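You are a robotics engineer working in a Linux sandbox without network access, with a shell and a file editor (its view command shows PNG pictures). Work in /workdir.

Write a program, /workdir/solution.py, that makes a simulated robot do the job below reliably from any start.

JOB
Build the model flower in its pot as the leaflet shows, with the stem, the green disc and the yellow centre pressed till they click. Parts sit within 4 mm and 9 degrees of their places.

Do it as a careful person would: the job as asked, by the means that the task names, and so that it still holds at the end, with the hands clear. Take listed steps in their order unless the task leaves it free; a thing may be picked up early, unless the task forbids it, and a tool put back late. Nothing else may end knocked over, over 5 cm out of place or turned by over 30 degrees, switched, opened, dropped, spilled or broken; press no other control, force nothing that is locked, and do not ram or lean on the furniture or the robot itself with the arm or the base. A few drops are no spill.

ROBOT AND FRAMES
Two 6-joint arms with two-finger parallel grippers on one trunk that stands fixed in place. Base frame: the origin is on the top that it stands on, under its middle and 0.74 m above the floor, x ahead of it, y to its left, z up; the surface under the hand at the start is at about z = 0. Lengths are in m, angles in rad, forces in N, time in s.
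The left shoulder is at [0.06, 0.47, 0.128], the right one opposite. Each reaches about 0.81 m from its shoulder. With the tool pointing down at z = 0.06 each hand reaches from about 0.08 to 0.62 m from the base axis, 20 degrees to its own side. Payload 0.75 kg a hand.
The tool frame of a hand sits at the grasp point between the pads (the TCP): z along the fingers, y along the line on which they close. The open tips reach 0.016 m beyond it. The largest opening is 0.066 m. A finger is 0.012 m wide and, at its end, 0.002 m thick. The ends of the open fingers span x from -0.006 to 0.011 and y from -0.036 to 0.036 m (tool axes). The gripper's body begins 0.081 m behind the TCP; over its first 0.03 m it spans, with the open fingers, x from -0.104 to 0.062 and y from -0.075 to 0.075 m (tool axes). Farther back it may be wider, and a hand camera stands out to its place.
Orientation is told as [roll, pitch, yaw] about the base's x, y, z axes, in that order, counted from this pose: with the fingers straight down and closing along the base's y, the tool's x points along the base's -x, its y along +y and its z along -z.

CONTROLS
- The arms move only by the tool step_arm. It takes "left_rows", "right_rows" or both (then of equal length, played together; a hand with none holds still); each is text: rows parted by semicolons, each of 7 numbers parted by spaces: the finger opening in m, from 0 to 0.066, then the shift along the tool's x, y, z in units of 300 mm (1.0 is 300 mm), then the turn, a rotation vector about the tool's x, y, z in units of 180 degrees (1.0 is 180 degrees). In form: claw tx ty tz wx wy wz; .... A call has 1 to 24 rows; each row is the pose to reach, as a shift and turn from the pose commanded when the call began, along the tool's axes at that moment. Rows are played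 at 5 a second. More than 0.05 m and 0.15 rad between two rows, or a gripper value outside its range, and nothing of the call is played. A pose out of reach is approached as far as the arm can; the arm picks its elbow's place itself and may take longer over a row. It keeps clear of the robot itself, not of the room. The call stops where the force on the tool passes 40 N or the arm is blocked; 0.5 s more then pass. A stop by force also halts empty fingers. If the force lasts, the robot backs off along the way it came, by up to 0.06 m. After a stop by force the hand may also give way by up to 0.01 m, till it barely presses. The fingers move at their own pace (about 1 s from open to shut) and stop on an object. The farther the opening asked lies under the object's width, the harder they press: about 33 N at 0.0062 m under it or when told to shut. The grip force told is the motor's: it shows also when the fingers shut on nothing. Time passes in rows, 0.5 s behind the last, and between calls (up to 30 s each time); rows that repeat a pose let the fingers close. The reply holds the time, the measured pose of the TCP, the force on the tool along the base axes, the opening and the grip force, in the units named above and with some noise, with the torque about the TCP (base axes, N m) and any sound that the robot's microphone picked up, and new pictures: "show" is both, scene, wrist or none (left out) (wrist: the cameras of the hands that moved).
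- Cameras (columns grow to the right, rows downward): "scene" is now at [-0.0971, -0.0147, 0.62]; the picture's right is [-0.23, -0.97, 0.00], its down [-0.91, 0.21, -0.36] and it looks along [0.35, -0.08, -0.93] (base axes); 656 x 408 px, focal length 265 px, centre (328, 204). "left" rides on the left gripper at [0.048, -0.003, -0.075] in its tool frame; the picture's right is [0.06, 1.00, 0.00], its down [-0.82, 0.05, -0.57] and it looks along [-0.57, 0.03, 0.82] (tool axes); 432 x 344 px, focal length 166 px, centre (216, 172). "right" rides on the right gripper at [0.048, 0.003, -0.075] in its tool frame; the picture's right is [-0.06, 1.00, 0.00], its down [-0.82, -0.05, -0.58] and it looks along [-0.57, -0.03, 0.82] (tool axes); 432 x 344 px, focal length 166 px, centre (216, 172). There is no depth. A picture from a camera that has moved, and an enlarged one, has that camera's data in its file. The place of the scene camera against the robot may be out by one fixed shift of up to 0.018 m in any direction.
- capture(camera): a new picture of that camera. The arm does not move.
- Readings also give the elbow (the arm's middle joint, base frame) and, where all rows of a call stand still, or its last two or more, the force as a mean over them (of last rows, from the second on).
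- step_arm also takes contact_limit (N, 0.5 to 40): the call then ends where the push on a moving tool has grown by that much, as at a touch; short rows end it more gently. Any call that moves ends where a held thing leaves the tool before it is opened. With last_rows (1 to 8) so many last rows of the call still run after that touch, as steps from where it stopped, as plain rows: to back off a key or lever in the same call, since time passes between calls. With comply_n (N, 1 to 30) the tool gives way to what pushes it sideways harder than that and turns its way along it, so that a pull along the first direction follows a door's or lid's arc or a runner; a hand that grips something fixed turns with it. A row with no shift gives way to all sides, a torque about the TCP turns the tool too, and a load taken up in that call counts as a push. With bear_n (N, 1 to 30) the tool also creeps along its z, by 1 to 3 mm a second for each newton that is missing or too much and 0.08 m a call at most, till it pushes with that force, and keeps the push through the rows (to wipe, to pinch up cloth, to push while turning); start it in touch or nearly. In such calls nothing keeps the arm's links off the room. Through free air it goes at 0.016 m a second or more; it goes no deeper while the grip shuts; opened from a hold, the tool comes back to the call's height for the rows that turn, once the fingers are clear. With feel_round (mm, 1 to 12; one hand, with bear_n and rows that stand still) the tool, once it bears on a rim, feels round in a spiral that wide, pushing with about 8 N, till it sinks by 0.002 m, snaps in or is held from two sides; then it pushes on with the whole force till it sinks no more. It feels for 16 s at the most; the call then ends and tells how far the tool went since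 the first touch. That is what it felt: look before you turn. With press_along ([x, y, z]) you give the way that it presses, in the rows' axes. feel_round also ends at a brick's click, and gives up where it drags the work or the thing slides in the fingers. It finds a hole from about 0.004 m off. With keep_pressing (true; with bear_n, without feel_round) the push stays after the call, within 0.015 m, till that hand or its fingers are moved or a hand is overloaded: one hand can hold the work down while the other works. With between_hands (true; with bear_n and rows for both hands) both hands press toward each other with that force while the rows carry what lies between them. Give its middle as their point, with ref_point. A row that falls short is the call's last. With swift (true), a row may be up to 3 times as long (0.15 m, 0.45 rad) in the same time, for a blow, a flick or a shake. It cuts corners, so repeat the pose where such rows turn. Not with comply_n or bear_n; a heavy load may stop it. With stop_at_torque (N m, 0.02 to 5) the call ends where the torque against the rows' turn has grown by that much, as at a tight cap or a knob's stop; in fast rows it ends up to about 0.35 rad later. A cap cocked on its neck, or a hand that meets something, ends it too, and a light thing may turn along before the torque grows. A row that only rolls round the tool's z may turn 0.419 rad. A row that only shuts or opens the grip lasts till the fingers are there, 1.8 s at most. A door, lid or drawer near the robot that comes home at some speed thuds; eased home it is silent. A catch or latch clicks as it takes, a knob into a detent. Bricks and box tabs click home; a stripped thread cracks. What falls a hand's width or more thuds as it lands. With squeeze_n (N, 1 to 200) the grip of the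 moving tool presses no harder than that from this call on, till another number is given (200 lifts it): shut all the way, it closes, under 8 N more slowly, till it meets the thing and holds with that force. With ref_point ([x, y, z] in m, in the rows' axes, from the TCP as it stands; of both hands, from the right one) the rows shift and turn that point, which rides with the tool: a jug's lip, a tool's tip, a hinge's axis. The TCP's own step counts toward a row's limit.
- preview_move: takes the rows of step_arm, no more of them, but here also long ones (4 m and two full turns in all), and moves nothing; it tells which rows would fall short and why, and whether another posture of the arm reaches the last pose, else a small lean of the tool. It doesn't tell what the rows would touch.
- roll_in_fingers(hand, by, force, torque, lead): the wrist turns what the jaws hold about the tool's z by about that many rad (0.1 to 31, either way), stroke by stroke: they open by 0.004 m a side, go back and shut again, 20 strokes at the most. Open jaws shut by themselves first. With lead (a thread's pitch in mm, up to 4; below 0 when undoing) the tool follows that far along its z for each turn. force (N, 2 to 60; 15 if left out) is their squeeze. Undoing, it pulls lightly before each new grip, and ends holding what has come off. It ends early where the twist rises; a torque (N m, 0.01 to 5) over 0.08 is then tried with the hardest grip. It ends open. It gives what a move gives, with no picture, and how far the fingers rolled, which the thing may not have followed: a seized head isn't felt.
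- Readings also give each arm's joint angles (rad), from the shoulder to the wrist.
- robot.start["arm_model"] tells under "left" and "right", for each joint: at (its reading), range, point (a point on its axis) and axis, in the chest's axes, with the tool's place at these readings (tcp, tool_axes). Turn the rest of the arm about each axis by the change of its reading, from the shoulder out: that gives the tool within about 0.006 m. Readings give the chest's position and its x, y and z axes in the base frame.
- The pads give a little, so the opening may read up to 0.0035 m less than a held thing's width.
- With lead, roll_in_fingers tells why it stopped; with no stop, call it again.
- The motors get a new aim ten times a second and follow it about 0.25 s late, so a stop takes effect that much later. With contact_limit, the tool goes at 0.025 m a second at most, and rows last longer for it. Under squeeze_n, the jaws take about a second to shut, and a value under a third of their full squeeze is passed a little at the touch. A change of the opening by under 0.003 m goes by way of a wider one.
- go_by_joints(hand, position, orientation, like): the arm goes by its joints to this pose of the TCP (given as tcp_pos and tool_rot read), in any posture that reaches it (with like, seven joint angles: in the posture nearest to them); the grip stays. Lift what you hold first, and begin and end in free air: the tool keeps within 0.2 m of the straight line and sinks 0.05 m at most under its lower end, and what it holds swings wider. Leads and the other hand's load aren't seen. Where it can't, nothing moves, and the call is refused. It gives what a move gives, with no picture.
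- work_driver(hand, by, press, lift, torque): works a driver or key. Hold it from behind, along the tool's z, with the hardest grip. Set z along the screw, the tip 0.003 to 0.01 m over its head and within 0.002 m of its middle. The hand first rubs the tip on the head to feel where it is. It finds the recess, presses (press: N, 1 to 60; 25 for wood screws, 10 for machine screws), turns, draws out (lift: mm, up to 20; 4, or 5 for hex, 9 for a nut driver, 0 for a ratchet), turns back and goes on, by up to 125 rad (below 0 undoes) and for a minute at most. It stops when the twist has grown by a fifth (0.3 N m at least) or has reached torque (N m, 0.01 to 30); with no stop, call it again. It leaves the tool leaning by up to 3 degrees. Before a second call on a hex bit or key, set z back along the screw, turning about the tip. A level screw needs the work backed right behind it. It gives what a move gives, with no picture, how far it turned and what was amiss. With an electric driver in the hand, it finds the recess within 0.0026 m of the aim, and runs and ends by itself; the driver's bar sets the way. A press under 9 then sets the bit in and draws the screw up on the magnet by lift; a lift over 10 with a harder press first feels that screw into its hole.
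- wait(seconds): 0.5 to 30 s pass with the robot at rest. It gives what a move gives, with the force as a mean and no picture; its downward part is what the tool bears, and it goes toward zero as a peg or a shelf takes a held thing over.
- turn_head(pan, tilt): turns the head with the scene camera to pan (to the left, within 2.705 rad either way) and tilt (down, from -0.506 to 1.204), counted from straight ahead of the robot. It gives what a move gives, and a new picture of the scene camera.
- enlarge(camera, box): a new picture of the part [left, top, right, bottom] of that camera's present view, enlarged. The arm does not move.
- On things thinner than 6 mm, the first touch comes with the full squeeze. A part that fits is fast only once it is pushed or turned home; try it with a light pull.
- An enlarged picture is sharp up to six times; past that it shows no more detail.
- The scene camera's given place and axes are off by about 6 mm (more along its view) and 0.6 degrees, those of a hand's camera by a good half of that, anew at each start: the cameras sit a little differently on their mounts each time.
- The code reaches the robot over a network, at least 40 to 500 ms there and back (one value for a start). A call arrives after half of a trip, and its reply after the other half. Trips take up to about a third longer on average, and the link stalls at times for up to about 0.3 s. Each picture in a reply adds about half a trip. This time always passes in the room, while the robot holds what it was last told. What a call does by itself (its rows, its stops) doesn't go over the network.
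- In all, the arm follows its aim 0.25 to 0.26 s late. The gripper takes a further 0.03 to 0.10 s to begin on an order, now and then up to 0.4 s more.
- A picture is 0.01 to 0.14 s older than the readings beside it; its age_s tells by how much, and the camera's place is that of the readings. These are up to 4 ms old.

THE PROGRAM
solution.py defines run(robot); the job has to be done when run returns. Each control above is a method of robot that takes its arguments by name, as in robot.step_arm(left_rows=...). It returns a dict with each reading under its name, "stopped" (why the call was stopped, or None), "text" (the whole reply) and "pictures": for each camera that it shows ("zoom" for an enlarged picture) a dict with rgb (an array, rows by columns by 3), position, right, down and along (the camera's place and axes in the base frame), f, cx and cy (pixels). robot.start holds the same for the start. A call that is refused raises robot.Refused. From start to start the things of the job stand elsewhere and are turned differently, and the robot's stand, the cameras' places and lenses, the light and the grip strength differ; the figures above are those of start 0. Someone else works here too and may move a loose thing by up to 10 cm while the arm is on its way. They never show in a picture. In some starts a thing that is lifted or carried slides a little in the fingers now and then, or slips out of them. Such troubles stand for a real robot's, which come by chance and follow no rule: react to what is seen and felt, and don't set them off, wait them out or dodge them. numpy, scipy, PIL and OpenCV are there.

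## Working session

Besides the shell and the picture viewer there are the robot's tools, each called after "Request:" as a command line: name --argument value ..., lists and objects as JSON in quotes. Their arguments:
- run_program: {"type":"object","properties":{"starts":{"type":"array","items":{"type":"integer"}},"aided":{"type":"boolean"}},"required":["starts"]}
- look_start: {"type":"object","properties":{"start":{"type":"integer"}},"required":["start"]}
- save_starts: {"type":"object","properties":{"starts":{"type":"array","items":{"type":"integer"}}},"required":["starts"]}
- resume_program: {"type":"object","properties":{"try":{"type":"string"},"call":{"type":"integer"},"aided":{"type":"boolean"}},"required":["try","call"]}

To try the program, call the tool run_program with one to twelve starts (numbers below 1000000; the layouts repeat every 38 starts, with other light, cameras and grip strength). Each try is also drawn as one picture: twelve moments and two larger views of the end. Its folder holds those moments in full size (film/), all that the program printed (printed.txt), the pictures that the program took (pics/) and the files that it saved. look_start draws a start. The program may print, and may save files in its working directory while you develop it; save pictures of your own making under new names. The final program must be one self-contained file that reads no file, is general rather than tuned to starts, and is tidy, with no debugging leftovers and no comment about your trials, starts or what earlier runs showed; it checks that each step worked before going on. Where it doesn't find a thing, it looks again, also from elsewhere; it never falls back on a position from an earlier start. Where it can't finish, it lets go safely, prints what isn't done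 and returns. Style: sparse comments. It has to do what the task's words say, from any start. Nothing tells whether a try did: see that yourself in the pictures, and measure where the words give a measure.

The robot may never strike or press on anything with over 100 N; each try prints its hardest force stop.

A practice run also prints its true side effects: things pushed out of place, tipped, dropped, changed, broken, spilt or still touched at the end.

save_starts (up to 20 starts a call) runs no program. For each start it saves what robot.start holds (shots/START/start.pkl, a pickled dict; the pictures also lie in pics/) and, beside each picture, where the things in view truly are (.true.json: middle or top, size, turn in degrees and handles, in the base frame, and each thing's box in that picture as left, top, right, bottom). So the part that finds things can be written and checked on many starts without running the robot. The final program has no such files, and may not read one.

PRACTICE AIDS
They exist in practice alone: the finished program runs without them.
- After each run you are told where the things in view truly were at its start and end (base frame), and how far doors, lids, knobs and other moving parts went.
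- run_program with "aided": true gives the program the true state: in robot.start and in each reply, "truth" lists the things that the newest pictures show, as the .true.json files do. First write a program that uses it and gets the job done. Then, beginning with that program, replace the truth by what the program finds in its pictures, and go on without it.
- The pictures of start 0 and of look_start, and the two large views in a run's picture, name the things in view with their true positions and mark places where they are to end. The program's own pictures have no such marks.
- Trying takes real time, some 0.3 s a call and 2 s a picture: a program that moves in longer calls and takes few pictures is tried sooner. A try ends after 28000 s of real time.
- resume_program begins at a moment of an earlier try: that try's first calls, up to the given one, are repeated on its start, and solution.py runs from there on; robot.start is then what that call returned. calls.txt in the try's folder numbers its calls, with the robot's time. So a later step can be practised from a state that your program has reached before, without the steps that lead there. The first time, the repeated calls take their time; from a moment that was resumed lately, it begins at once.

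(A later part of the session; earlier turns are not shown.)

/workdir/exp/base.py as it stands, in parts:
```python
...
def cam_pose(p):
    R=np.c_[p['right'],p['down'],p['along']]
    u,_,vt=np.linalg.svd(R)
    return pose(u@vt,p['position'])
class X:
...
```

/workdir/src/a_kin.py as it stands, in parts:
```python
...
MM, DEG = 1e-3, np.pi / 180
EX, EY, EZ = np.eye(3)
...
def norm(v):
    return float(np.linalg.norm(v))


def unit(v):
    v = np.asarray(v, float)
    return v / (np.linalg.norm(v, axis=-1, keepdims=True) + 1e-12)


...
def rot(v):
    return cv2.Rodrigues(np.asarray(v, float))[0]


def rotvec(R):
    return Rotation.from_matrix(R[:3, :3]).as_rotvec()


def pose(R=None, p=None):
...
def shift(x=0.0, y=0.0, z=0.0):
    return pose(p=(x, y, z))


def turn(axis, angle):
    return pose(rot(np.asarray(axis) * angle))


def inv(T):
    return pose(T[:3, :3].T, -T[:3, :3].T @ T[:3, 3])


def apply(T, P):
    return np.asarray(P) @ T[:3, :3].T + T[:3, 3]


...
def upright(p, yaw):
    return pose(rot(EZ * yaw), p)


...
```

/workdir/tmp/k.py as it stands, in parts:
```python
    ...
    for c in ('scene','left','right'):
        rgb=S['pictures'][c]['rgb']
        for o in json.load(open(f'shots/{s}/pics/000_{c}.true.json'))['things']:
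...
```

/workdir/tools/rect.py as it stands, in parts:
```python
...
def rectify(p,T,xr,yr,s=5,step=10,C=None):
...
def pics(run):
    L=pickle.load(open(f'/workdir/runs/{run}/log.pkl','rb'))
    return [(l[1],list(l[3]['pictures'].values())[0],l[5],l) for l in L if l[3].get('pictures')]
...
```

View /workdir/tmp/a.png

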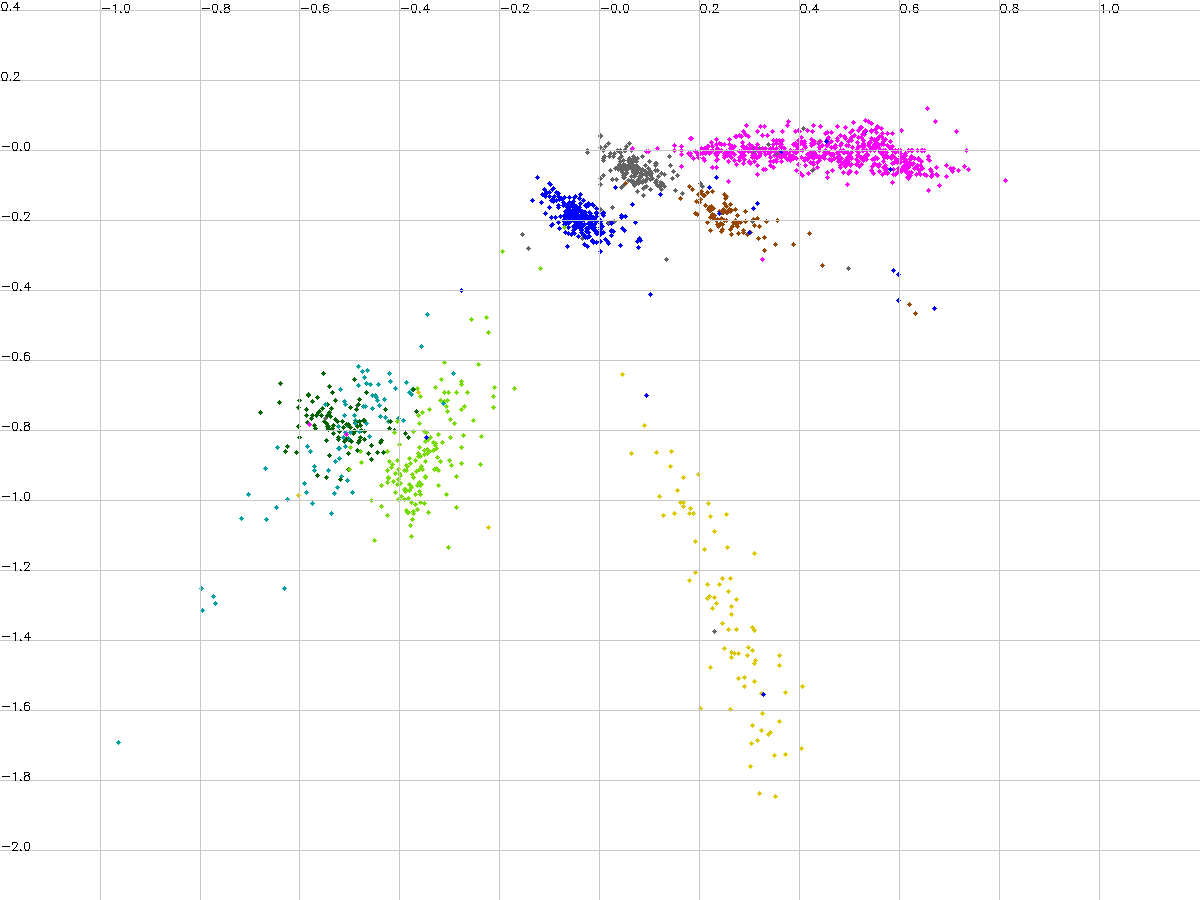

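```bash
cd /workdir; cat > src/b_shape.py <<'EOF'


# ---------------------------------------------------------------- shapes (sizes in mm)

class Shape:
    """A union of convex pieces, with its colour and the outlines of its holes."""

    def __init__(self, pieces, tint=None, holes=()):
        self.pieces = [np.asarray(p, float) * MM for p in pieces]
        self.holes = [np.asarray(h, float) * MM for h in holes]
        self.tint = tint
        self.points = np.vstack(self.pieces)
        self.middle = (self.points.min(0) + self.points.max(0)) / 2
        self.radius = np.linalg.norm(self.points - self.middle, axis=1).max()
        planes = [np.unique(ConvexHull(p).equations.round(6), axis=0) for p in self.pieces]
        self.planes = np.vstack(planes).astype(np.float32)
        self.starts = np.cumsum([0] + [len(p) for p in planes[:-1]])

    def distance(self, P):
        """Lower bound of each point's distance; negative inside."""
        d = self.planes[:, :3] @ P.T.astype(np.float32) + self.planes[:, 3:]
        return np.min([part.max(0) for part in np.split(d, self.starts[1:])], axis=0)

    def hides(self, eye, P, grow=0.0):
        """Which of the points P lie behind the shape, seen from eye."""
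        slope = self.planes[:, :3] @ (P - eye).T
        slope[np.abs(slope) < 1e-12] = 1e-12
        t = (grow - self.planes[:, :3] @ eye - self.planes[:, 3])[:, None] / slope
        enter = np.maximum.reduceat(np.where(slope < 0, t, 0), self.starts)
        leave = np.minimum.reduceat(np.where(slope > 0, t, 1), self.starts)
        return (enter < np.minimum(leave, 1)).any(0)

    def cloud(self, step):
        """Points on the surface, about step apart."""
        found = []
        for piece in self.pieces:
            for tri in piece[ConvexHull(piece).simplices]:
                n = int(2 * np.linalg.norm(tri - np.roll(tri, 1, 0), axis=1).max() / step) + 1
                i, j = np.triu_indices(n + 1)
                found.append(np.c_[i, j - i, n - j] / n @ tri)
        P = np.vstack([self.points] + found)
        P = P[self.distance(P) > -0.2 * MM]
        P = P[np.unique(np.round(P / step), axis=0, return_index=True)[1]]
        corners = np.unique(np.round(self.points / step * 3), axis=0, return_index=True)[1]
        return np.unique(np.vstack([P, self.points[corners]]), axis=0)


def box(x0, x1, y0, y1, z0, z1, bevel=0.0):
    P = np.array(list(itertools.product((x0, x1), (y0, y1), (z0, z1))), float)
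    if not bevel:
        return P
    inward = np.sign(P.mean(0) - P) * bevel
    return np.vstack([P + inward * (1 - e) for e in np.eye(3)])


def ring(r, z, n=48):
    a = np.arange(n) * 2 * np.pi / n
    return np.c_[r * np.cos(a), r * np.sin(a), np.full(n, z)]


def lathe(*profile, n=48):
    return np.vstack([ring(r, z, n) for r, z in profile])


def slot(x, length, width, z, angle=0.0):
    a, b = length / 2, width / 2
    return apply(turn(EZ, angle), [(x + a, b, z), (x - a, b, z), (x - a, -b, z), (x + a, -b, z)])


def blade(stations, thick):
    """Pieces between stations (x, z, half width) of the upper face."""
    cuts = [[(x - dx, s * w, z - dz) for s in (-1, 1) for dx, dz in ((0, 0), thick)]
            for x, z, w in stations]
    return [a + b for a, b in zip(cuts, cuts[1:])]
EOF
cat > src/d_vision.py <<'EOF'


# ---------------------------------------------------------------- pictures

def ramp(x, lo, hi):
    return np.clip((x - lo) / (hi - lo), 0, 1)


def camera_pose(picture):
    u, _, vt = np.linalg.svd(np.c_[picture['right'], picture['down'], picture['along']])
    return pose(u @ vt, picture['position'])


class Node:
    """A pose relative to a parent, with a shape if it can be seen."""

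    def __init__(self, T=None, parent=None, shape=None):
        self.T = np.eye(4) if T is None else T.copy()
        self.parent, self.shape = parent, shape

    @property
    def world(self):
        return self.T.copy() if self.parent is None else self.parent.world @ self.T

    @property
    def middle(self):
        return apply(self.world, self.shape.middle)

    def put(self, world):
        self.T = world.copy() if self.parent is None else inv(self.parent.world) @ world

    def attach(self, parent):
        world, self.parent = self.world, parent
        self.put(world)

    def follows(self, node):
        return self is node or (self.parent is not None and self.parent.follows(node))


class View:
    """A picture and the node of the camera that took it."""

    def __init__(self, picture, eye):
        self.eye = eye
        self.rgb = np.asarray(picture['rgb'], np.float32)
        self.h, self.w = self.rgb.shape[:2]
        self.f, self.c = picture['f'], np.array([picture['cx'], picture['cy']]) - 0.5
        self.maps = {}

    def pixels(self, P):
        return self.f * P[..., :2] / np.maximum(P[..., 2:], 1e-3) + self.c

    def project(self, world):
        return self.pixels(apply(inv(self.eye.world), world))

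    def seen(self, node):
        return inv(self.eye.world) @ node.world

    def scale(self, node):
        return self.f / max(apply(self.seen(node), node.shape.middle)[2], 0.03)

    def on_plane(self, uv, z):
        C = self.eye.world
        uv = (np.asarray(uv, float) - self.c) / self.f
        ray = np.concatenate([uv, np.ones_like(uv[..., :1])], -1) @ C[:3, :3].T
        return C[:3, 3] + ray * (z - C[2, 3]) / np.minimum(ray[..., 2:], -1e-3)

    def inside(self, uv, margin=0):
        return np.all((uv >= margin) & (uv <= np.array([self.w, self.h]) - 1 - margin), axis=-1)

    def sample(self, image, uv):
        uv = uv.astype(np.float32)
        return cv2.remap(image, uv[..., 0], uv[..., 1], cv2.INTER_LINEAR, borderMode=cv2.BORDER_REPLICATE)

    def tint(self, name):
        """How much each pixel has the named colour, from 0 to 1."""
        if name not in self.maps:
            r, g, b = cv2.split(cv2.GaussianBlur(self.rgb, (0, 0), 0.7))
            red, blue = np.log((r + 6) / (g + 6)), np.log((b + 6) / (g + 6))
            self.maps[name] = TINTS[name](red, blue, np.maximum(r, g)).astype(np.float32)
        return self.maps[name]

    def hollows(self, size):
        """How much darker each pixel is than its surroundings, from 0 to 1."""
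        size = 4 * int(size / 4) + 5
        if size not in self.maps:
            grey = cv2.GaussianBlur(self.rgb[..., :2].mean(2), (0, 0), 0.7)
            around = cv2.morphologyEx(grey, cv2.MORPH_CLOSE, np.ones((size, size), np.uint8))
            self.maps[size] = ramp((grey + 2) / (around + 2), 0.84, 0.6).astype(np.float32)
        return self.maps[size]

    def hulls(self, node):
        T = self.seen(node)
        for piece in node.shape.pieces:
            P = apply(T, piece)
            if P[:, 2].max() > 0.01:
                uv = np.clip(self.pixels(P), -2e4, 2e4)
                order = cv2.convexHull(uv.astype(np.float32), returnPoints=False)[:, 0]
                yield piece[order], uv[order]

    def mask(self, nodes):
        image = np.zeros((self.h, self.w), np.uint8)
        for node in nodes:
            for _, uv in self.hulls(node):
                cv2.fillConvexPoly(image, np.round(uv * 16).astype(np.int32), 1, cv2.LINE_8, 4)
        return image


TINTS = {
    'pink': lambda r, b, v: ramp(r + b, 0.11 - 0.07 * ramp(v, 190, 250), 0.24 - 0.14 * ramp(v, 190, 250))
    * ramp(b + 0.27 * r, -0.11, -0.04) * ramp(v, 25, 45),
    'green': lambda r, b, v: ramp(-r - b, 0.42 - 0.12 * ramp(v, 220, 255), 0.66 - 0.2 * ramp(v, 220, 255))
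    * ramp(-r, 0.02, 0.1),
    'yellow': lambda r, b, v: ramp(-b - 1.4 * r, 0.2, 0.42) * ramp(r, -0.08, -0.02) * ramp(-b, 0.33, 0.5),
    'clay': lambda r, b, v: ramp(r - b, 0.6, 0.8) * ramp(-b - 0.3 * r, 0, 0.08) * ramp(-b - 1.4 * r, 0.2, 0),
    'grey': lambda r, b, v: ramp(np.abs(r + b), 0.16, 0.08) * ramp(np.abs(r - b - 0.12), 0.4, 0.3),
    'black': lambda r, b, v: ramp(v, 120, 80) * ramp(np.abs(r + b), 0.25, 0.15),
}


def hidden(eye, P, blockers, grow=0.0):
    """Which world points cannot be seen from eye."""
    out = np.zeros(len(P), bool)
    length = np.linalg.norm(P - eye, axis=1)
    ray = (P - eye) / length[:, None]
    for node in blockers:
        T = node.world
        to = apply(T, node.shape.middle) - eye
        along = np.clip(ray @ to, 0, length)
        near = ~out & (np.linalg.norm(to - ray * along[:, None], axis=1) < node.shape.radius + grow)
        if near.any():
            out[near] = node.shape.hides(apply(inv(T), eye), apply(inv(T), P[near]), grow)
    return out


# ---------------------------------------------------------------- fitting shapes to pictures

def along_loops(loops, spacing):
    """Evenly spread points on closed outlines, with outward normals in the picture."""
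    A = np.vstack([P for P, _ in loops])
    B = np.vstack([np.roll(P, -1, 0) for P, _ in loops])
    d = np.vstack([(np.roll(uv, -1, 0) - uv) * np.sign(cv2.contourArea(uv.astype(np.float32), True))
                   for _, uv in loops])
    length = np.minimum(np.linalg.norm(d, axis=1), 900)
    ends = np.cumsum(length)
    s = np.arange(spacing / 2, ends[-1], spacing)
    i = np.searchsorted(ends, s)
    return B[i] + (A[i] - B[i]) * ((ends[i] - s) / length[i])[:, None], unit(d[i, ::-1] * [1, -1])


def trace(view, tint, uv, normal, reach):
    """Offset along each normal to where the tint ends, and how clear that edge is."""
    side = 3 if reach < 12 else 5
    steps = np.arange(-reach - side, reach + side) + 0.5
    profile = view.sample(tint, uv[:, None] + normal[:, None] * steps[:, None])
    total = np.cumsum(np.pad(profile, ((0, 0), (1, 0))), 1)
    drop = (2 * total[:, side:-side] - total[:, :-2 * side] - total[:, 2 * side:]) / side
    offsets = np.arange(-reach, reach + 1)
    best = np.argmax(drop * (1 - 0.35 * np.abs(offsets) / reach), 1)
    clear, offset = drop[np.arange(len(uv)), best], offsets[best].astype(float)
    if reach < 12:
        for half in (2.5, 2.0):
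            fine = np.linspace(-half, half, 9)
            rgb = view.sample(view.rgb, uv[:, None] + normal[:, None] * (offset[:, None] + fine)[..., None])
            change = rgb[:, -1] - rgb[:, 0]
            slope = np.maximum(np.einsum('nkc,nc->nk', np.diff(rgb, axis=1), change), 0) ** 2 + 1e-6
            offset += slope @ (fine[1:] + fine[:-1]) / 2 / slope.sum(1)
    return offset, ramp(clear, 0.15, 0.5)


class Sight:
    """The edges of one shape in one picture."""

    def __init__(self, view, node, blockers=(), grow=0.6 * MM):
        self.view, self.node, self.grow = view, node, grow
        self.blockers = [b for b in blockers if b is not node]
        self.sets = []

    def outlines(self, spacing):
        view, shape, T = self.view, self.node.shape, self.view.seen(self.node)
        hulls = list(view.hulls(self.node))
        if not hulls:
            return
        P, normal = along_loops(hulls, spacing)
        uv = view.pixels(apply(T, P))
        keep = view.inside(uv, 4)
        out = np.round(uv[keep] + 1.8 * normal[keep]).astype(int)
        keep[keep] = view.mask([self.node])[out[:, 1], out[:, 0]] == 0
        yield P[keep], normal[keep], view.tint(shape.tint)
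        eye = inv(T)[:3, 3]
        holes = [h for h in shape.holes if unit(np.cross(h[1] - h[0], h[2] - h[1])) @ unit(eye - h[0]) > 0.2]
        if holes:
            P, normal = along_loops([(h, view.pixels(apply(T, h))) for h in holes], spacing * 0.6)
            keep = view.inside(view.pixels(apply(T, P)), 4) & ~shape.hides(eye, P, -0.1 * MM)
            corners = np.vstack([h for h in holes if len(h) == 4] + [np.ones(3)])
            keep &= np.linalg.norm(P[:, None] - corners, axis=2).min(1) > 0.8 * MM
            yield P[keep], normal[keep], view.hollows(15 * MM * view.scale(self.node))

    def measure(self, reach):
        view, self.sets = self.view, []
        for P, normal, tint in self.outlines(3.5 if reach < 8 else 6):
            keep = ~hidden(view.eye.world[:3, 3], apply(self.node.world, P), self.blockers, self.grow)
            if keep.sum() > 2:
                P, normal = P[keep], normal[keep]
                uv = view.pixels(apply(view.seen(self.node), P))
                offset, clear = trace(view, tint, uv, normal, reach)
                self.sets.append((P, normal, uv + normal * offset[:, None], clear))

    def errors(self):
        T = self.view.seen(self.node)
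        return [((self.view.pixels(apply(T, P)) - edge) * normal).sum(1) for P, normal, edge, _ in self.sets]

    def matches(self, tolerance=1.2):
        """For the silhouette and the holes: how well each point lies on an edge."""
        return [(s[3] > 0.3) / (1 + (e / tolerance) ** 4) for s, e in zip(self.sets, self.errors())]

    def score(self, tolerance=1.2):
        found = np.concatenate(self.matches(tolerance) + [np.zeros(3)])
        return float(found.mean())


def step_of(T0, T):
    D = inv(T0) @ T
    return np.r_[D[:3, 3], rotvec(D)]


def slack(mm, deg):
    """A prior's weight matrix from standard deviations along and about the node's own axes."""
    return np.diag(1 / np.r_[np.ones(3) * mm * MM, np.ones(3) * deg * DEG])


def fit(sights, free, reaches=(10, 6, 4, 3), prior=None):
    """Move the free nodes (node: prior weights) until the shapes lie on the edges."""
    nodes = list(free)
    prior = {node: (prior or {}).get(node, node.T).copy() for node in nodes}
    size = 6 * len(nodes)
    for reach in reaches:
        for sight in sights:
            sight.measure(reach)
        for soft in (0.6 * reach, 0.35 * reach, 0.22 * reach):
            H, g = np.zeros((size, size)), np.zeros(size)
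            for k, node in enumerate(nodes):
                part, W = slice(6 * k, 6 * k + 6), free[node].T @ free[node]
                H[part, part] += W
                g[part] += W @ step_of(prior[node], node.T)
            for sight in sights:
                C = sight.view.eye.world
                for (P, normal, _, clear), error in zip(sight.sets, sight.errors()):
                    X = apply(sight.node.world, P)
                    c = apply(inv(C), X)
                    pull = np.c_[normal, -(normal * c[:, :2]).sum(1) / c[:, 2]] * sight.view.f / c[:, 2:]
                    pull = pull @ C[:3, :3].T
                    J = np.zeros((len(P), size))
                    for k, node in enumerate(nodes):
                        sign = sight.node.follows(node) - sight.view.eye.follows(node)
                        if sign:
                            N = node.world
                            J[:, 6 * k:6 * k + 3] = sign * pull @ N[:3, :3]
                            J[:, 6 * k + 3:6 * k + 6] = sign * np.cross(X - N[:3, 3], pull) @ N[:3, :3]
                    w = clear / (1 + (error / soft) ** 2) ** 2 / (0.3 * reach) ** 2
                    # All edges of a set may be off by one common fraction of a pixel.
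                    common, total = w @ J, w.sum() + 1 / 0.3 ** 2
                    H += (J.T * w) @ J - np.outer(common, common) / total
                    g += (J.T * w) @ error - common * (w @ error) / total
            step = -np.linalg.solve(H, g) if size else g
            for node, d in zip(nodes, step.reshape(-1, 6)):
                d = d / max(1, norm(d[3:]) / 0.25)
                node.T = node.T @ pose(rot(d[3:]), d[:3])
    return np.linalg.inv(H)


def best_shift(view, nodes, blockers, reach):
    """The sideways shift in the world, up to reach, that best lays the nodes on their colours."""
    k = 3
    scale = view.scale(nodes[0])
    pad = int(min(reach * scale, 200) / k) + 1

    def small(image):
        return cv2.resize(image.astype(np.float32), (view.w // k, view.h // k), interpolation=cv2.INTER_AREA)

    known = 1 - small(view.mask(blockers))
    total = 0
    for tint in {node.shape.tint for node in nodes}:
        mask = small(view.mask([node for node in nodes if node.shape.tint == tint]))
        stamp = 2 * mask - cv2.dilate(mask, np.ones((9, 9), np.uint8))
        image = np.pad((small(view.tint(tint)) - 0.4) * known, pad)
        total = total + cv2.matchTemplate(image, stamp, cv2.TM_CCORR)
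    far = np.hypot(*np.mgrid[-pad:pad + 1, -pad:pad + 1]) / pad
    v, u = np.unravel_index(np.argmax(total - (0.15 * np.abs(total).max() + 1e-3) * far ** 2), total.shape)
    return view.eye.world[:3, :2] @ [u - pad, v - pad] * k / scale
EOF
cat > tools/lib.py <<'EOF'
import glob,pickle,json,sys,time,os
for _f in sorted(glob.glob('/workdir/src/*.py')): exec(compile(open(_f).read(),_f,'exec'))
np.set_printoptions(precision=3,suppress=True,linewidth=170)
def pics(run):
    L=pickle.load(open(f'/workdir/runs/{run}/log.pkl','rb'))
    return [(l[1],list(l[3]['pictures'].values())[0],l[5],l) for l in L if l[3].get('pictures')]
def loadpic(f):
    p=json.load(open(f[:-4]+'.json')); p['rgb']=cv2.imread(f)[...,::-1].copy(); return p
def save(f,im): cv2.imwrite(f,im[...,::-1])
def draw(view,sights,s=2,text=''):
    im=cv2.resize(np.clip(view.rgb,0,255).astype('u1'),None,fx=s,fy=s,interpolation=cv2.INTER_CUBIC)
    for si in sights:
        if si.view is not view: continue
        for (P,n,e,c),m in zip(si.sets,si.matches()):
            uv=view.pixels(apply(view.seen(si.node),P))
            for a,b in zip(uv,m):
                cv2.circle(im,tuple(np.round(((a+0.5)*s-0.5)*16).astype(int)),int(7*s),(0,60,255) if b>0.5 else (255,0,0),-1,cv2.LINE_AA,4)
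    if text:
        cv2.putText(im,text,(3,14),0,0.45,(0,0,0),3);cv2.putText(im,text,(3,14),0,0.45,(255,255,0),1)
    return im
def tile(ims,cols,f='/workdir/tmp/a.png'):
    h=max(i.shape[0] for i in ims);w=max(i.shape[1] for i in ims);rows=(len(ims)+cols-1)//cols
    M=np.zeros((rows*h,cols*w,3),'u1')
    for k,i in enumerate(ims): M[k//cols*h:k//cols*h+i.shape[0],k%cols*w:k%cols*w+i.shape[1]]=i
    save(f,M)
def fit_shape(build,p,sig,sights,free,iters=8,reg=None,reach=(6,4)):
    """Bundle: shape params p (dict name->value; sig name->prior sd) and the nodes in free."""
    names=[n for n in sig]; p0=dict(p); prior={n:n.T.copy() for n in free}; nodes=list(free)
    for it in range(iters):
        sh=build(p)
        for s in sights: s.node.shape=sh
        fit(sights,free,reach if it<iters-3 else (4,3),prior)
        # tie points to shape edges
        allv=lambda sh:np.vstack(sh.pieces+sh.holes)
        V=allv(sh); dV=[(allv(build({**p,n:p[n]+0.01}))-V)/0.01 for n in names]
        rows=[];rs=[]
        for s in sights:
            loops=[P for P,_ in s.view.hulls(s.node)]+sh.holes
            A=np.vstack(loops);B=np.vstack([np.roll(P,-1,0) for P in loops])
            ia=np.linalg.norm(A[:,None]-V,axis=2).argmin(1);ib=np.linalg.norm(B[:,None]-V,axis=2).argmin(1)
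            C=s.view.eye.world;N0=s.node.world
            for (P,nm,e,c),err in zip(s.sets,s.errors()):
                t=np.clip(((P[:,None]-A)*(B-A)).sum(2)/(((B-A)**2).sum(1)+1e-15),0,1)
                k=np.linalg.norm(A+t[...,None]*(B-A)-P[:,None],axis=2).argmin(1);t=t[np.arange(len(P)),k][:,None]
                Xw=apply(N0,P);cc=apply(inv(C),Xw)
                pull=(np.c_[nm,-(nm*cc[:,:2]).sum(1)/cc[:,2]]*s.view.f/cc[:,2:])@C[:3,:3].T
                J=np.zeros((len(P),len(names)+6*len(nodes)))
                for j,d in enumerate(dV): J[:,j]=((pull@N0[:3,:3])*(d[ia[k]]*(1-t)+d[ib[k]]*t)).sum(1)
                for j,n in enumerate(nodes):
                    sg=s.node.follows(n)-s.view.eye.follows(n)
                    if sg: N=n.world;J[:,len(names)+6*j:len(names)+6*j+6]=sg*np.c_[pull@N[:3,:3],np.cross(Xw-N[:3,3],pull)@N[:3,:3]]
                w=np.sqrt(c)/(1+(err/(3 if it<iters-3 else 1.2))**2)/0.7
                rows.append(J*w[:,None]);rs.append(err*w)
        M=len(names)+6*len(nodes)
        for j,n in enumerate(names):
            r=np.zeros((1,M));r[0,j]=1/sig[n];rows.append(r);rs.append([(p[n]-p0[n])/sig[n]])
        for j,n in enumerate(nodes):
            r=np.zeros((6,M));r[:,len(names)+6*j:len(names)+6*j+6]=free[n];rows.append(r);rs.append(free[n]@step_of(prior[n],n.T))
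        if reg:
            r0=reg(p);r=np.zeros((len(r0),M))
            for j,n in enumerate(names): r[:,j]=(reg({**p,n:p[n]+0.01})-r0)/0.01
            rows.append(r);rs.append(r0)
        J=np.vstack(rows);r=np.concatenate(rs);cov=np.linalg.inv(J.T@J);d=-cov@J.T@r
        for j,n in enumerate(names): p[n]+=d[j]
        for j,n in enumerate(nodes): e=d[len(names)+6*j:][:6];n.T=n.T@pose(rot(e[3:]),e[:3])
    sh=build(p)
    for s in sights: s.node.shape=sh
    fit(sights,free,(3,),prior)
    print(' '.join('%s=%.2f(%.2f)'%(n,p[n],np.sqrt(cov[j,j])) for j,n in enumerate(names)))
    print('scores',[round(s.score(),2) for s in sights],'med err',[round(float(np.median(np.abs(np.concatenate(s.errors())))),2) for s in sights])
    return p
def ps(T): return '%s %s'%((T[:3,3]*1e3).round(1),Rotation.from_matrix(T[:3,:3]).as_euler('xyz',degrees=True).round(1))
EOF
cat > tmp/m1.py <<'EOF'
exec(open('tools/lib.py').read())
def disc(p): return Shape([lathe((p['R']-p['bv'],0),(p['R'],-p['bv']),(p['R'],-p['t']+p['bv']),(p['R']-p['bv'],-p['t'])),lathe((p['pr'],0),(p['pr'],p['ph']-1),(p['pr']-1,p['ph']),n=20),lathe((10,-p['t']),(10,-28),n=24)],'green',[slot(p['sr'],p['sl'],p['sw'],0,k*np.pi/4) for k in range(8)])
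p=dict(R=29,bv=0.7,t=13,pr=4.5,ph=10,sr=21.5,sl=8,sw=5.5)
P=[q[1] for q in pics('006_start0') if q[0]=='disc']+[loadpic('runs/004_start0/pics/014_zoom.png')]
def start(P,sh,T0,yaws):
    S=[];free={}
    for q in P:
        v=View(q,Node(camera_pose(q))); best=None
        for y in yaws:
            n=Node(T0@turn(EZ,y*DEG),shape=sh); n.T[:3,3]+=best_shift(v,[n],[],0.03); s=Sight(v,n)
            fit([s],{n:slack(20,5)},(20,12,8,5,4))
            if best is None or s.score()>best.score(): best=s
        S.append(best);free[best.node]=slack(20,10)
    return S,free
S,free=start(P,disc(p),upright([0.444,-0.14,0.034],-56*DEG),[0])
fit_shape(disc,p,dict(bv=0.3,t=2,pr=1,ph=2,sr=1,sl=1,sw=1),S,free)
for s in S: print(ps(s.node.T))
def pot(p): return Shape([lathe((p['R']-p['bv'],66),(p['R'],66-p['bv']),(p['R2'],p['zr'])),lathe((p['r1'],p['zr']),(p['r0'],0))],'clay',[slot(0,p['h'],p['h'],p['zs'])]+[slot(p['sr'],p['sl'],p['sw'],p['zs'],a) for a in (0,np.pi)])
p=dict(R=49,R2=49,bv=0.7,zr=50,r1=45,r0=37,h=10.5,zs=64,sr=27.5,sl=10.5,sw=7)
P=[q[1] for q in pics('007_start6') if q[0]=='pot']
S2,free=start(P[:1],pot(p),upright([0.252,0.006,0],-94*DEG),[0])
S2.append(Sight(View(P[1],S2[0].view.eye),S2[0].node))
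S3,f3=start([loadpic('runs/004_start0/pics/011_zoom.png')],pot(p),upright([0.384,0.051,0],91*DEG),[0]); S2+=S3; free.update(f3)
S3[0].node.T[:3,:3]=rot(EZ*91*DEG);free[S3[0].node]=slack(20,0.6)
fit_shape(pot,p,dict(R2=1,zr=3,r1=3,r0=3,h=1,zs=2,sr=1,sl=1,sw=1),S2,free)
for s in S2: print(ps(s.node.T))
tile([draw(s.view,[s],1.3)[:450,:650] for s in S+S2],3)
EOF
rm -f tmp/a.png; time python3 tmp/m1.py
```

```text
bv=0.61(0.05) t=11.80(0.04) pr=4.50(1.00) ph=10.00(2.00) sr=21.07(0.02) sl=7.86(0.02) sw=5.45(0.02)
scores [0.99, 0.98, 0.99] med err [0.12, 0.15, 0.18]
[ 444.7 -136.    30.5] [  1.5   1.4 -53.9]
[ 443.1 -131.8   32. ] [  1.4   1.3 -54.2]
[ 443.9 -149.1   51.2] [  0.3  -0.2 -55.8]Traceback (most recent call last):
  File "/workdir/tmp/m1.py", line 22, in <module>
    S2.append(Sight(View(P[1],S2[0].view.eye),S2[0].node))
                         ~^^^
IndexError: list index out of range

real	0m1.175s
user	0m1.762s
sys	0m0.079s
```

View /workdir/tmp/a.png

```text
The path /workdir/tmp/a.png does not exist. Please provide a valid path.
```

```bash
cd /workdir; sed -i "s/P=\[q\[1\] for q in pics('007_start6') if q\[0\]=='pot'\]/P=[q[1] for q in pics('007_start6')][:2]/" tmp/m1.py; cat >> tmp/m1.py <<'EOF'
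A=S+S2
XS=[8,13,19,25,31,37,43,49,55,60.5,64]
def petal(p):
    return Shape([box(-p['a'],p['a'],-p['b'],p['b'],-p['L'],0.1),box(p['x0'],p['x1'],-p['w'],p['w'],0,p['h'],0.5)]+blade([(x,p['z%d'%i],p['w%d'%i]) for i,x in enumerate(XS)],(0,p['t'])),'pink')
p=dict(a=3.5,b=2.3,L=10,x0=-4,x1=8,w=4,h=4,t=3)
for i,(z,w) in enumerate(zip([3.5,5,7,9,10.5,12,13,13.5,14,14,14],[4,4.5,8,10.5,12.5,13.5,13.5,12.5,10,6,0.5])): p['z%d'%i]=z;p['w%d'%i]=w
P=[q[1] for q in pics('006_start0') if q[0]=='petal']
T0=upright([0.292,-0.056,0.003],160*DEG)@turn(EY,18*DEG)@shift(-0.03,0,-0.002)
S,free=start(P,petal(p),T0,[0])
def reg(p):
    z=np.array([p['z%d'%i] for i in range(len(XS))]);s=np.diff(z)/np.diff(XS);return np.diff(s,2)/0.02
sig={k:1.5 for k in p};sig['x0']=0.01
fit_shape(petal,p,sig,S,free,12,reg)
for s in S: print(ps(s.node.T))
A+=S
SS=np.array([0,0.08,0.17,0.25,0.33,0.42,0.5,0.58,0.67,0.75,0.83,0.92,1])
def leaf(p):
    a=p['ang']*DEG
    return Shape([box(-p['a'],p['a'],-p['b'],p['b'],-p['L'],0.5,0.5),box(p['x0'],p['x1'],-p['w'],p['w'],0,p['h'],1.0)]+blade([(3+s*p['len']*np.cos(a),p['z0']+s*p['len']*np.sin(a),p['w%d'%i]) for i,s in enumerate(SS)],(-p['t']*np.sin(a),p['t']*np.cos(a))),'green')
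p=dict(a=4.5,b=3,L=14,x0=-7,x1=7,w=5,h=16,t=2.5,ang=38,len=87,z0=15)
for i,w in enumerate([4,6,11,14,16,17,17,16,14,12,9,5,0.3]): p['w%d'%i]=w
P=[q[1] for q in pics('006_start0') if q[0]=='leaf']
L0=turn(EY,50*DEG)@shift(-0.0325,0,-0.0275)
S,free=start(P,leaf(p),upright([0.402,-0.414,0.005],-8*DEG)@L0,[0])
S3,f3=start([loadpic('runs/004_start0/pics/016_zoom.png')],leaf(p),upright([0.113,0.081,0.005],-37*DEG)@L0,[0]); S+=S3; free.update(f3)
sig={k:2 for k in p};sig['w5']=0.02
fit_shape(leaf,p,sig,S,free,12,reach=(12,8,5))
for s in S: print(ps(s.node.T))
A+=S
def crop(s):
    im=draw(s.view,[s],1.1);c=int(s.view.project(s.node.middle)[0]*1.1);x=np.clip(c-237,0,im.shape[1]-475);return im[:400,x:x+475]
tile([crop(s) for s in A[1:]],4)
EOF
time python3 tmp/m1.py
```

```text
bv=0.61(0.05) t=11.80(0.04) pr=4.50(1.00) ph=10.00(2.00) sr=21.07(0.02) sl=7.86(0.02) sw=5.45(0.02)
scores [0.99, 0.98, 0.99] med err [0.12, 0.15, 0.18]
[ 444.7 -136.    30.5] [  1.5   1.4 -53.9]
[ 443.1 -131.8   32. ] [  1.4   1.3 -54.2]
[ 443.9 -149.1   51.2] [  0.3  -0.2 -55.8]
R2=49.03(0.08) zr=50.98(0.37) r1=49.01(0.08) r0=35.89(0.15) h=10.50(1.00) zs=64.00(2.00) sr=27.50(1.00) sl=10.50(1.00) sw=7.00(1.00)
scores [0.98, 0.94, 0.7] med err [0.09, 0.05, 0.16]
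[256.   14.6   2.5] [  1.4   1.9 -95.7]
[256.   14.6   2.5] [  1.4   1.9 -95.7]
[372.6  41.9  30.5] [-0.3 -0.2 91.1]
a=3.29(0.05) b=2.20(0.04) L=9.52(0.10) x0=-4.00(0.01) x1=8.00(0.14) w=4.54(0.04) h=3.72(0.10) t=2.87(0.12) z0=3.80(0.13) w0=4.41(0.07) z1=4.86(0.13) w1=4.22(0.07) z2=6.11(0.15) w2=6.84(0.07) z3=7.35(0.18) w3=9.37(0.07) z4=8.61(0.21) w4=11.28(0.08) z5=9.88(0.24) w5=12.43(0.07) z6=11.17(0.26) w6=12.69(0.07) z7=12.44(0.28) w7=11.43(0.07) z8=13.58(0.30) w8=8.55(0.11) z9=14.45(0.33) w9=1.24(0.15) z10=14.88(0.38) w10=-0.23(1.26)
scores [0.92, 0.88, 0.74, 0.86] med err [0.22, 0.22, 0.31, 0.26]
[314.3 -58.6  11.3] [ -2.4  17.9 161. ]
[314.4 -59.7  12.3] [ -3.7  19.8 160.5]
[311.7 -61.7  14.3] [ -2.9  19.6 160.7]
[317.1 -59.1   9.2] [ -2.9  19.1 161.1]
a=4.89(0.08) b=2.99(0.05) L=15.24(0.18) x0=-6.11(0.14) x1=7.36(0.18) w=4.91(0.04) h=15.59(0.18) t=2.41(0.19) ang=35.70(0.48) len=86.94(0.58) z0=13.95(0.21) w0=4.17(0.13) w1=6.45(0.11) w2=11.06(0.10) w3=13.87(0.08) w4=15.89(0.09) w5=17.00(0.02) w6=17.07(0.10) w7=16.20(0.09) w8=14.30(0.09) w9=11.87(0.09) w10=8.92(0.10) w11=5.06(0.10) w12=0.88(0.17)
scores [0.95, 0.85, 0.95] med err [0.23, 0.16, 0.21]
[ 362.8 -407.7    4. ] [ 0.9 45.  -6. ]
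[ 359.8 -403.8    7.3] [ 2.3 45.6 -4.9]
[79.8 98.2 19.6] [  0.6  47.4 -36.7]
real	0m3.571s
user	0m5.626s
sys	0m0.170s
```

View /workdir/tmp/a.png

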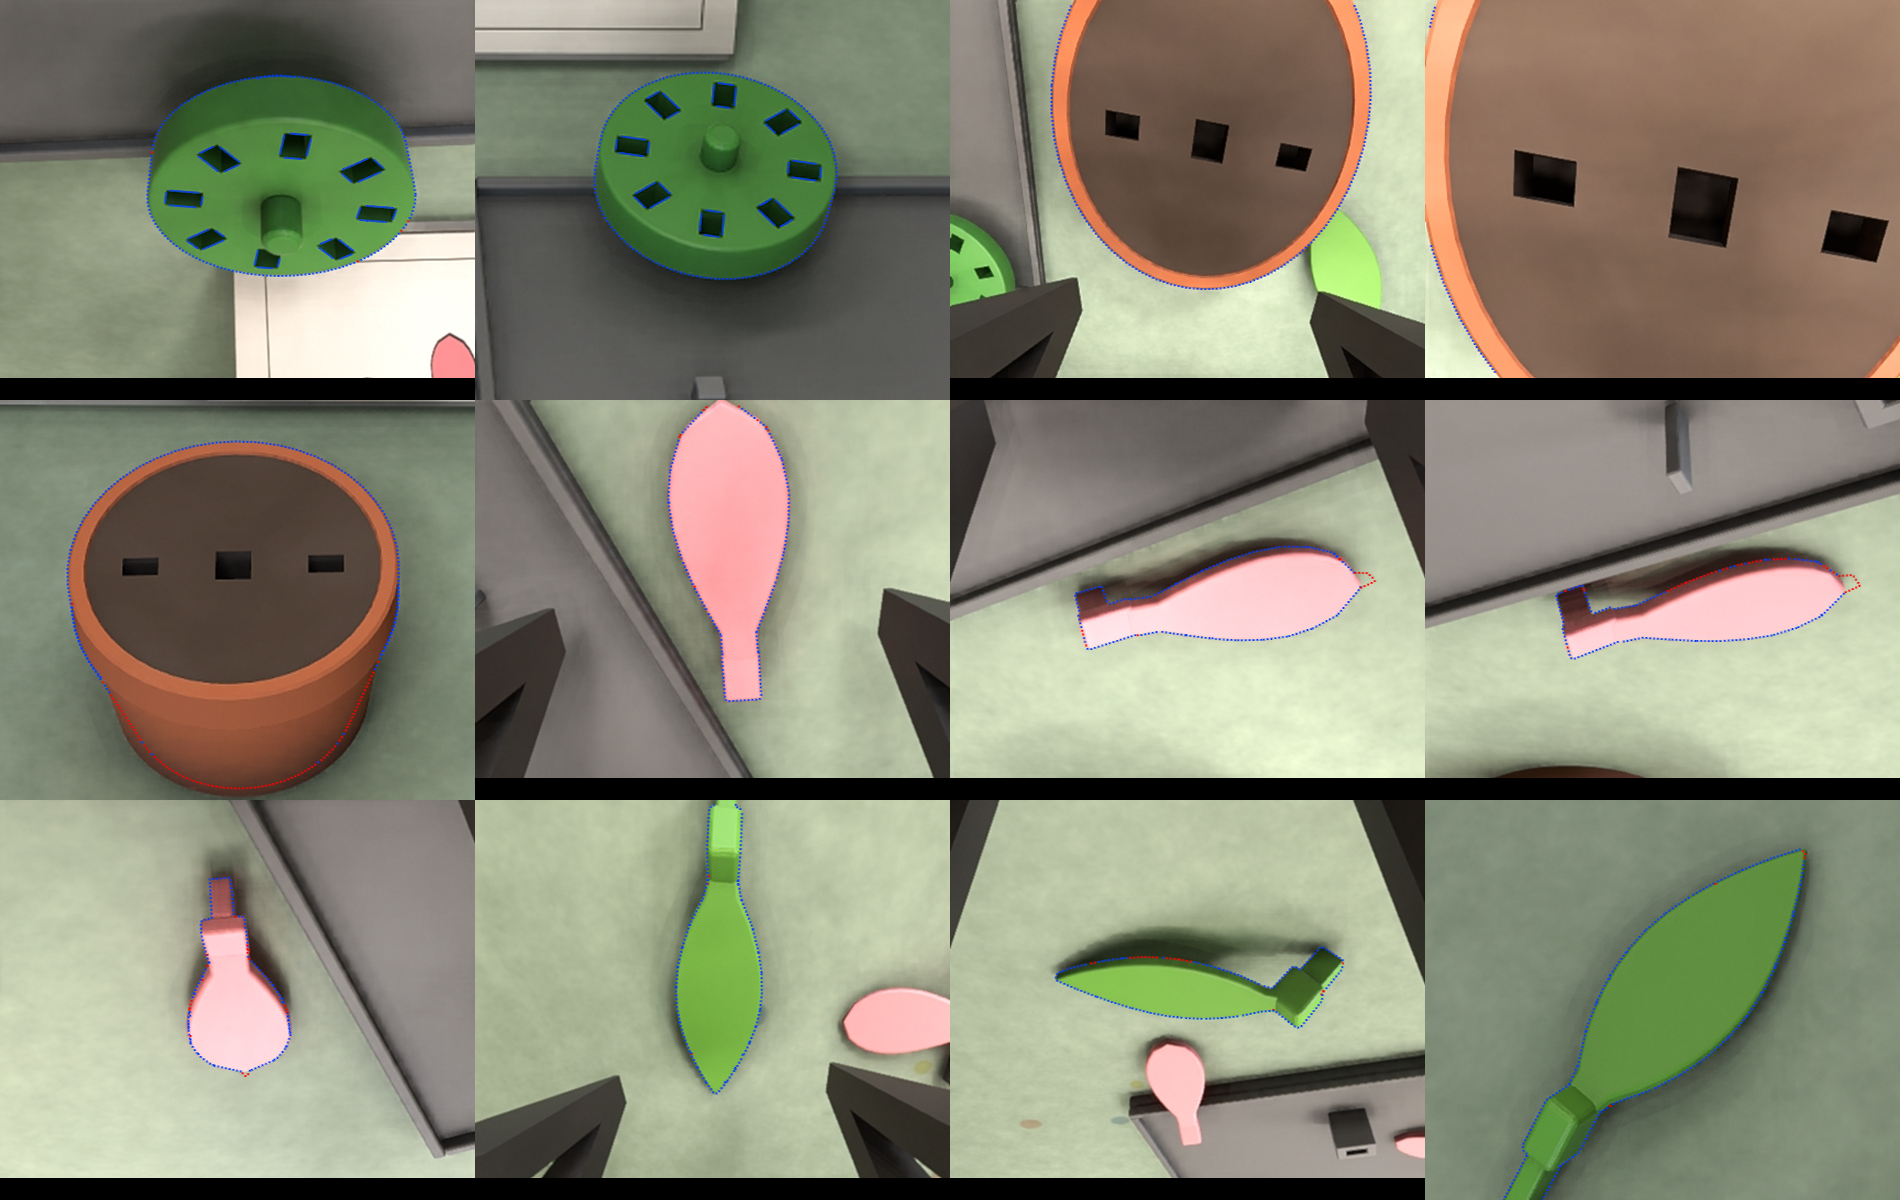

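```bash
cd /workdir; python3 - <<'EOF'
import re
s=open('src/b_shape.py').read()
s=s.replace("def hides(self, eye, P, grow=0.0):","def hides(self, eye, P, grow=0.0, first=0):").replace("return (enter < np.minimum(leave, 1)).any(0)","return (enter < np.minimum(leave, 1))[first:].any(0)")
open('src/b_shape.py','w').write(s)
s=open('src/d_vision.py').read()
s=s.replace("~shape.hides(eye, P, -0.1 * MM)","~shape.hides(eye, P, -0.1 * MM, 1)")
open('src/d_vision.py','w').write(s)
EOF
cat >> tools/lib.py <<'EOF'
def start(P,sh,T0,yaws=(0,),sl=(20,10)):
    S=[];free={}
    for q in P:
        v=View(q,Node(camera_pose(q))); best=None
        for y in yaws:
            n=Node(T0@turn(EZ,y*DEG),shape=sh); n.T[:3,3]+=best_shift(v,[n],[],0.03); s=Sight(v,n)
            fit([s],{n:slack(sl[0],sl[1]/2)},(20,12,8,5,4))
            if best is None or s.score()>best.score(): best=s
        S.append(best);free[best.node]=slack(*sl)
    return S,free
def crop(s,S=None,k=1.1,text=''):
    im=draw(s.view,S or [s],k);c=int(s.view.project(s.node.middle)[0]*k);w=int(432*k);x=np.clip(c-w//2,0,im.shape[1]-w);im=im[:,x:x+w].copy()
    cv2.putText(im,text,(3,14),0,0.45,(0,0,0),3);cv2.putText(im,text,(3,14),0,0.45,(255,255,0),1);return im
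EOF
cat > tools/builders.py <<'EOF'
def disc(p): return Shape([lathe((p['R']-p['bv'],0),(p['R'],-p['bv']),(p['R'],-p['t']+p['bv']),(p['R']-p['bv'],-p['t'])),lathe((p['pr'],0),(p['pr'],p['ph']-1),(p['pr']-1,p['ph']),n=20),lathe((p['hr'],-p['t']),(p['hr2'],-p['hh']),n=24)],'green',[slot(p['sr'],p['sl'],p['sw'],0,k*np.pi/4) for k in range(8)]+[slot(0,p['so'],p['so'],-p['hh'])[::-1]])
pd=dict(R=29,bv=0.6,t=12,pr=4.5,ph=10,sr=21,sl=8,sw=5.6,hr=10,hr2=10,hh=28,so=9)
def pot(p): return Shape([lathe((p['R']-p['bv'],66),(p['R'],66-p['bv']),(p['R'],p['zr'])),lathe((p['r1'],p['zr']),(p['r0'],0))],'clay',[slot(0,p['h'],p['h'],p['zs'])]+[slot(p['sr'],p['sl'],p['sw'],p['zs'],a) for a in (0,np.pi)])
pp=dict(R=49,bv=0.7,zr=51,r1=46,r0=38,h=11,zs=64,sr=28,sl=11,sw=7)
def petal(p):
    a=p['ang']*DEG
    return Shape([box(-p['a'],p['a'],-p['b'],p['b'],-p['L'],0.5,0.3),box(p['x0'],p['x1'],-p['w'],p['w'],0,p['h'],0.4)]+blade([(p['xe']-(1-i/12)*p['len']*np.cos(a),p['ze']-(1-i/12)*p['len']*np.sin(a),p['w%d'%i]) for i in range(13)],(-p['t']*np.sin(a),p['t']*np.cos(a))),'pink')
pe=dict(a=3.5,b=2.3,L=10,x0=-4,x1=8.4,w=4.75,h=4,t=3,ang=11,len=57,xe=63.5,ze=14.5)
for i,w in enumerate([4.3,4.3,6,8.2,10.2,11.7,12.8,13.4,13.2,12.2,10.3,7,0.3]): pe['w%d'%i]=w
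SS=np.array([0,0.05,0.11,0.18,0.26,0.34,0.42,0.5,0.58,0.67,0.78,0.89,1])
def leaf(p):
    a=p['ang']*DEG
    return Shape([box(-p['a'],p['a'],-p['b'],p['b'],-p['L'],0.5,0.5),box(-p['x1'],p['x1'],-p['w'],p['w'],0,p['h'],p['bv'])]+blade([(4+s*p['len']*np.cos(a),p['z0']+s*p['len']*np.sin(a),p['w%d'%i]) for i,s in enumerate(SS)],(-p['t']*np.sin(a),p['t']*np.cos(a))),'green')
pl=dict(a=5,b=3,L=15,x1=7,w=5,h=16,bv=1,t=2.5,ang=40,len=86,z0=15)
for i,w in enumerate([4,5,8,11,14,16,17,17,16,14,11,6,0.3]): pl['w%d'%i]=w
def stem(p): return Shape([lathe((8-p['bv'],0),(8,p['bv']),(8,p['H']-p['bv']),(8-p['bv'],p['H']),n=32),box(-p['a'],p['a'],-p['a'],p['a'],-p['L'],1,p['tb']),box(-p['c'],p['c'],-p['c'],p['c'],p['H']-1,134-p['L'],p['tb'])],'green')
pst=dict(bv=0.5,H=104,a=5,L=16,c=4,tb=0.6)
def centre(p): return Shape([lathe((22.4,p['z0']),(23,p['z0']+0.6),(23,p['z1']-0.8),(22,p['z1']),(15,p['z2']),(8,p['z3']),(1,22)),lathe((p['hr'],0),(p['hr'],p['z0']+1),n=24)],'yellow',[ring(p['so'],0,16)[::-1]])
pc=dict(z0=5,z1=17,z2=19.5,z3=21.3,hr=10,so=5)
EOF
cat > tmp/m1.py <<'EOF'
exec(open('tools/lib.py').read());exec(open('tools/builders.py').read())
R7=[q[1] for q in pics('007_start6')];R6=pics('006_start0')
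S,free=start(R7[:1],pot(pp),upright([0.252,0.006,0],-94*DEG))
S.append(Sight(View(R7[1],S[0].view.eye),S[0].node))
S3,f3=start([loadpic('runs/004_start0/pics/011_zoom.png')],pot(pp),upright([0.374,0.043,0.02],91*DEG),sl=(20,0.6)); S+=S3; free.update(f3)
fit_shape(pot,pp,dict(zr=3,r1=1,r0=3,h=1,zs=2,sr=1,sl=1,sw=1),S,free)
for s in S: print(ps(s.node.T))
A=S[1:]
T0=turn(EY,18*DEG)@shift(-0.03,0,-0.002)
S,free=start([q[1] for q in R6 if q[0]=='petal'],petal(pe),upright([0.292,-0.056,0.003],160*DEG)@T0)
sig={k:1.5 for k in pe};sig['x0']=sig['xe']=0.01
fit_shape(petal,pe,sig,S,free,12)
for s in S: print(ps(s.node.T))
A+=S[1:3]
S,free=start(R7[2:3],stem(pst),upright([0.292,0.222,0.024],-90*DEG),sl=(10,3))
S3,f3=start([loadpic('runs/004_start0/pics/012_zoom.png')],stem(pst),upright([0.38,0.2,0.044],-90*DEG),sl=(20,0.6)); S+=S3; free.update(f3)
fit_shape(stem,pst,dict(H=1,c=0.5,tb=0.3),S,free)
for s in S: print(ps(s.node.T))
A+=S
S,free=start(R7[4:6],centre(pc),upright([0.3,0.3,0.006],0),sl=(10,2))
fit_shape(centre,pc,dict(z0=2,z1=2,z2=2,z3=1),S,free)
for s in S: print(ps(s.node.T))
A+=S
tile([crop(s,k=1) for s in A],4)
exec(open('tools/rect.py').read())
ims=[]
for f,c in (('018',[0.33,0.275,0.006]),('019',[0.33,-0.195,0.006])):
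    q=loadpic(f'runs/004_start0/pics/{f}_zoom.png');C=cam_pose(q);C[:3,3]+=[0.003,0.009,-0.02]
    ims.append(rectify(q,upright(c,-90*DEG),(-140,140),(-150,150),3,20,C))
save('tmp/b.png',np.hstack(ims))
EOF
time python3 tmp/m1.py
```

```text
zr=50.46(0.37) r1=46.38(0.15) r0=39.86(0.09) h=10.48(0.03) zs=65.20(0.19) sr=27.49(0.04) sl=10.45(0.03) sw=6.54(0.02)
scores [0.98, 0.99, 0.82] med err [0.1, 0.11, 0.15]
[256.   14.8   2.5] [  1.4   2.1 -95.6]
[256.   14.8   2.5] [  1.4   2.1 -95.6]
[372.6  41.7  30.4] [-0.1 -0.1 91.2]
a=3.50(0.04) b=2.31(0.04) L=10.12(0.11) x0=-4.00(0.01) x1=8.72(0.15) w=4.72(0.04) h=3.78(0.10) t=3.07(0.14) ang=11.09(0.32) len=54.43(0.20) xe=63.50(0.01) ze=14.53(0.38) w0=4.48(0.09) w1=4.69(0.07) w2=6.82(0.08) w3=8.76(0.08) w4=10.43(0.07) w5=11.82(0.07) w6=12.75(0.08) w7=13.23(0.08) w8=13.20(0.08) w9=12.26(0.09) w10=10.54(0.09) w11=7.40(0.13) w12=0.31(0.28)
scores [0.91, 0.85, 0.73, 0.86] med err [0.16, 0.2, 0.21, 0.28]
[317.2 -59.5   6.9] [ -1.7  18.6 161.1]
[317.5 -55.5   7.5] [ -2.7  18.2 161.3]
[315.7 -54.6   9.8] [ -2.3  18.4 161.4]
[313.2 -57.4   5.1] [ -2.8  18.5 161.1]
H=104.92(0.07) c=4.06(0.04) tb=0.60(0.08)
scores [0.94, 0.75] med err [0.17, 0.73]
[298.  217.7  26.5] [  1.2   2.  -92.8]
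[392.1 208.7  36. ] [ -0.5  -0.2 -90.1]
z0=5.44(1.39) z1=16.60(1.39) z2=19.50(2.00) z3=21.30(1.00)
scores [0.85, 0.98] med err [0.27, 0.12]
[295.2 305.    3.7] [1.9 0.1 0.4]
[305.2 307.3   7.6] [ 1.9 -1.  -0.6]
real	0m2.567s
user	0m3.388s
sys	0m0.185s
```

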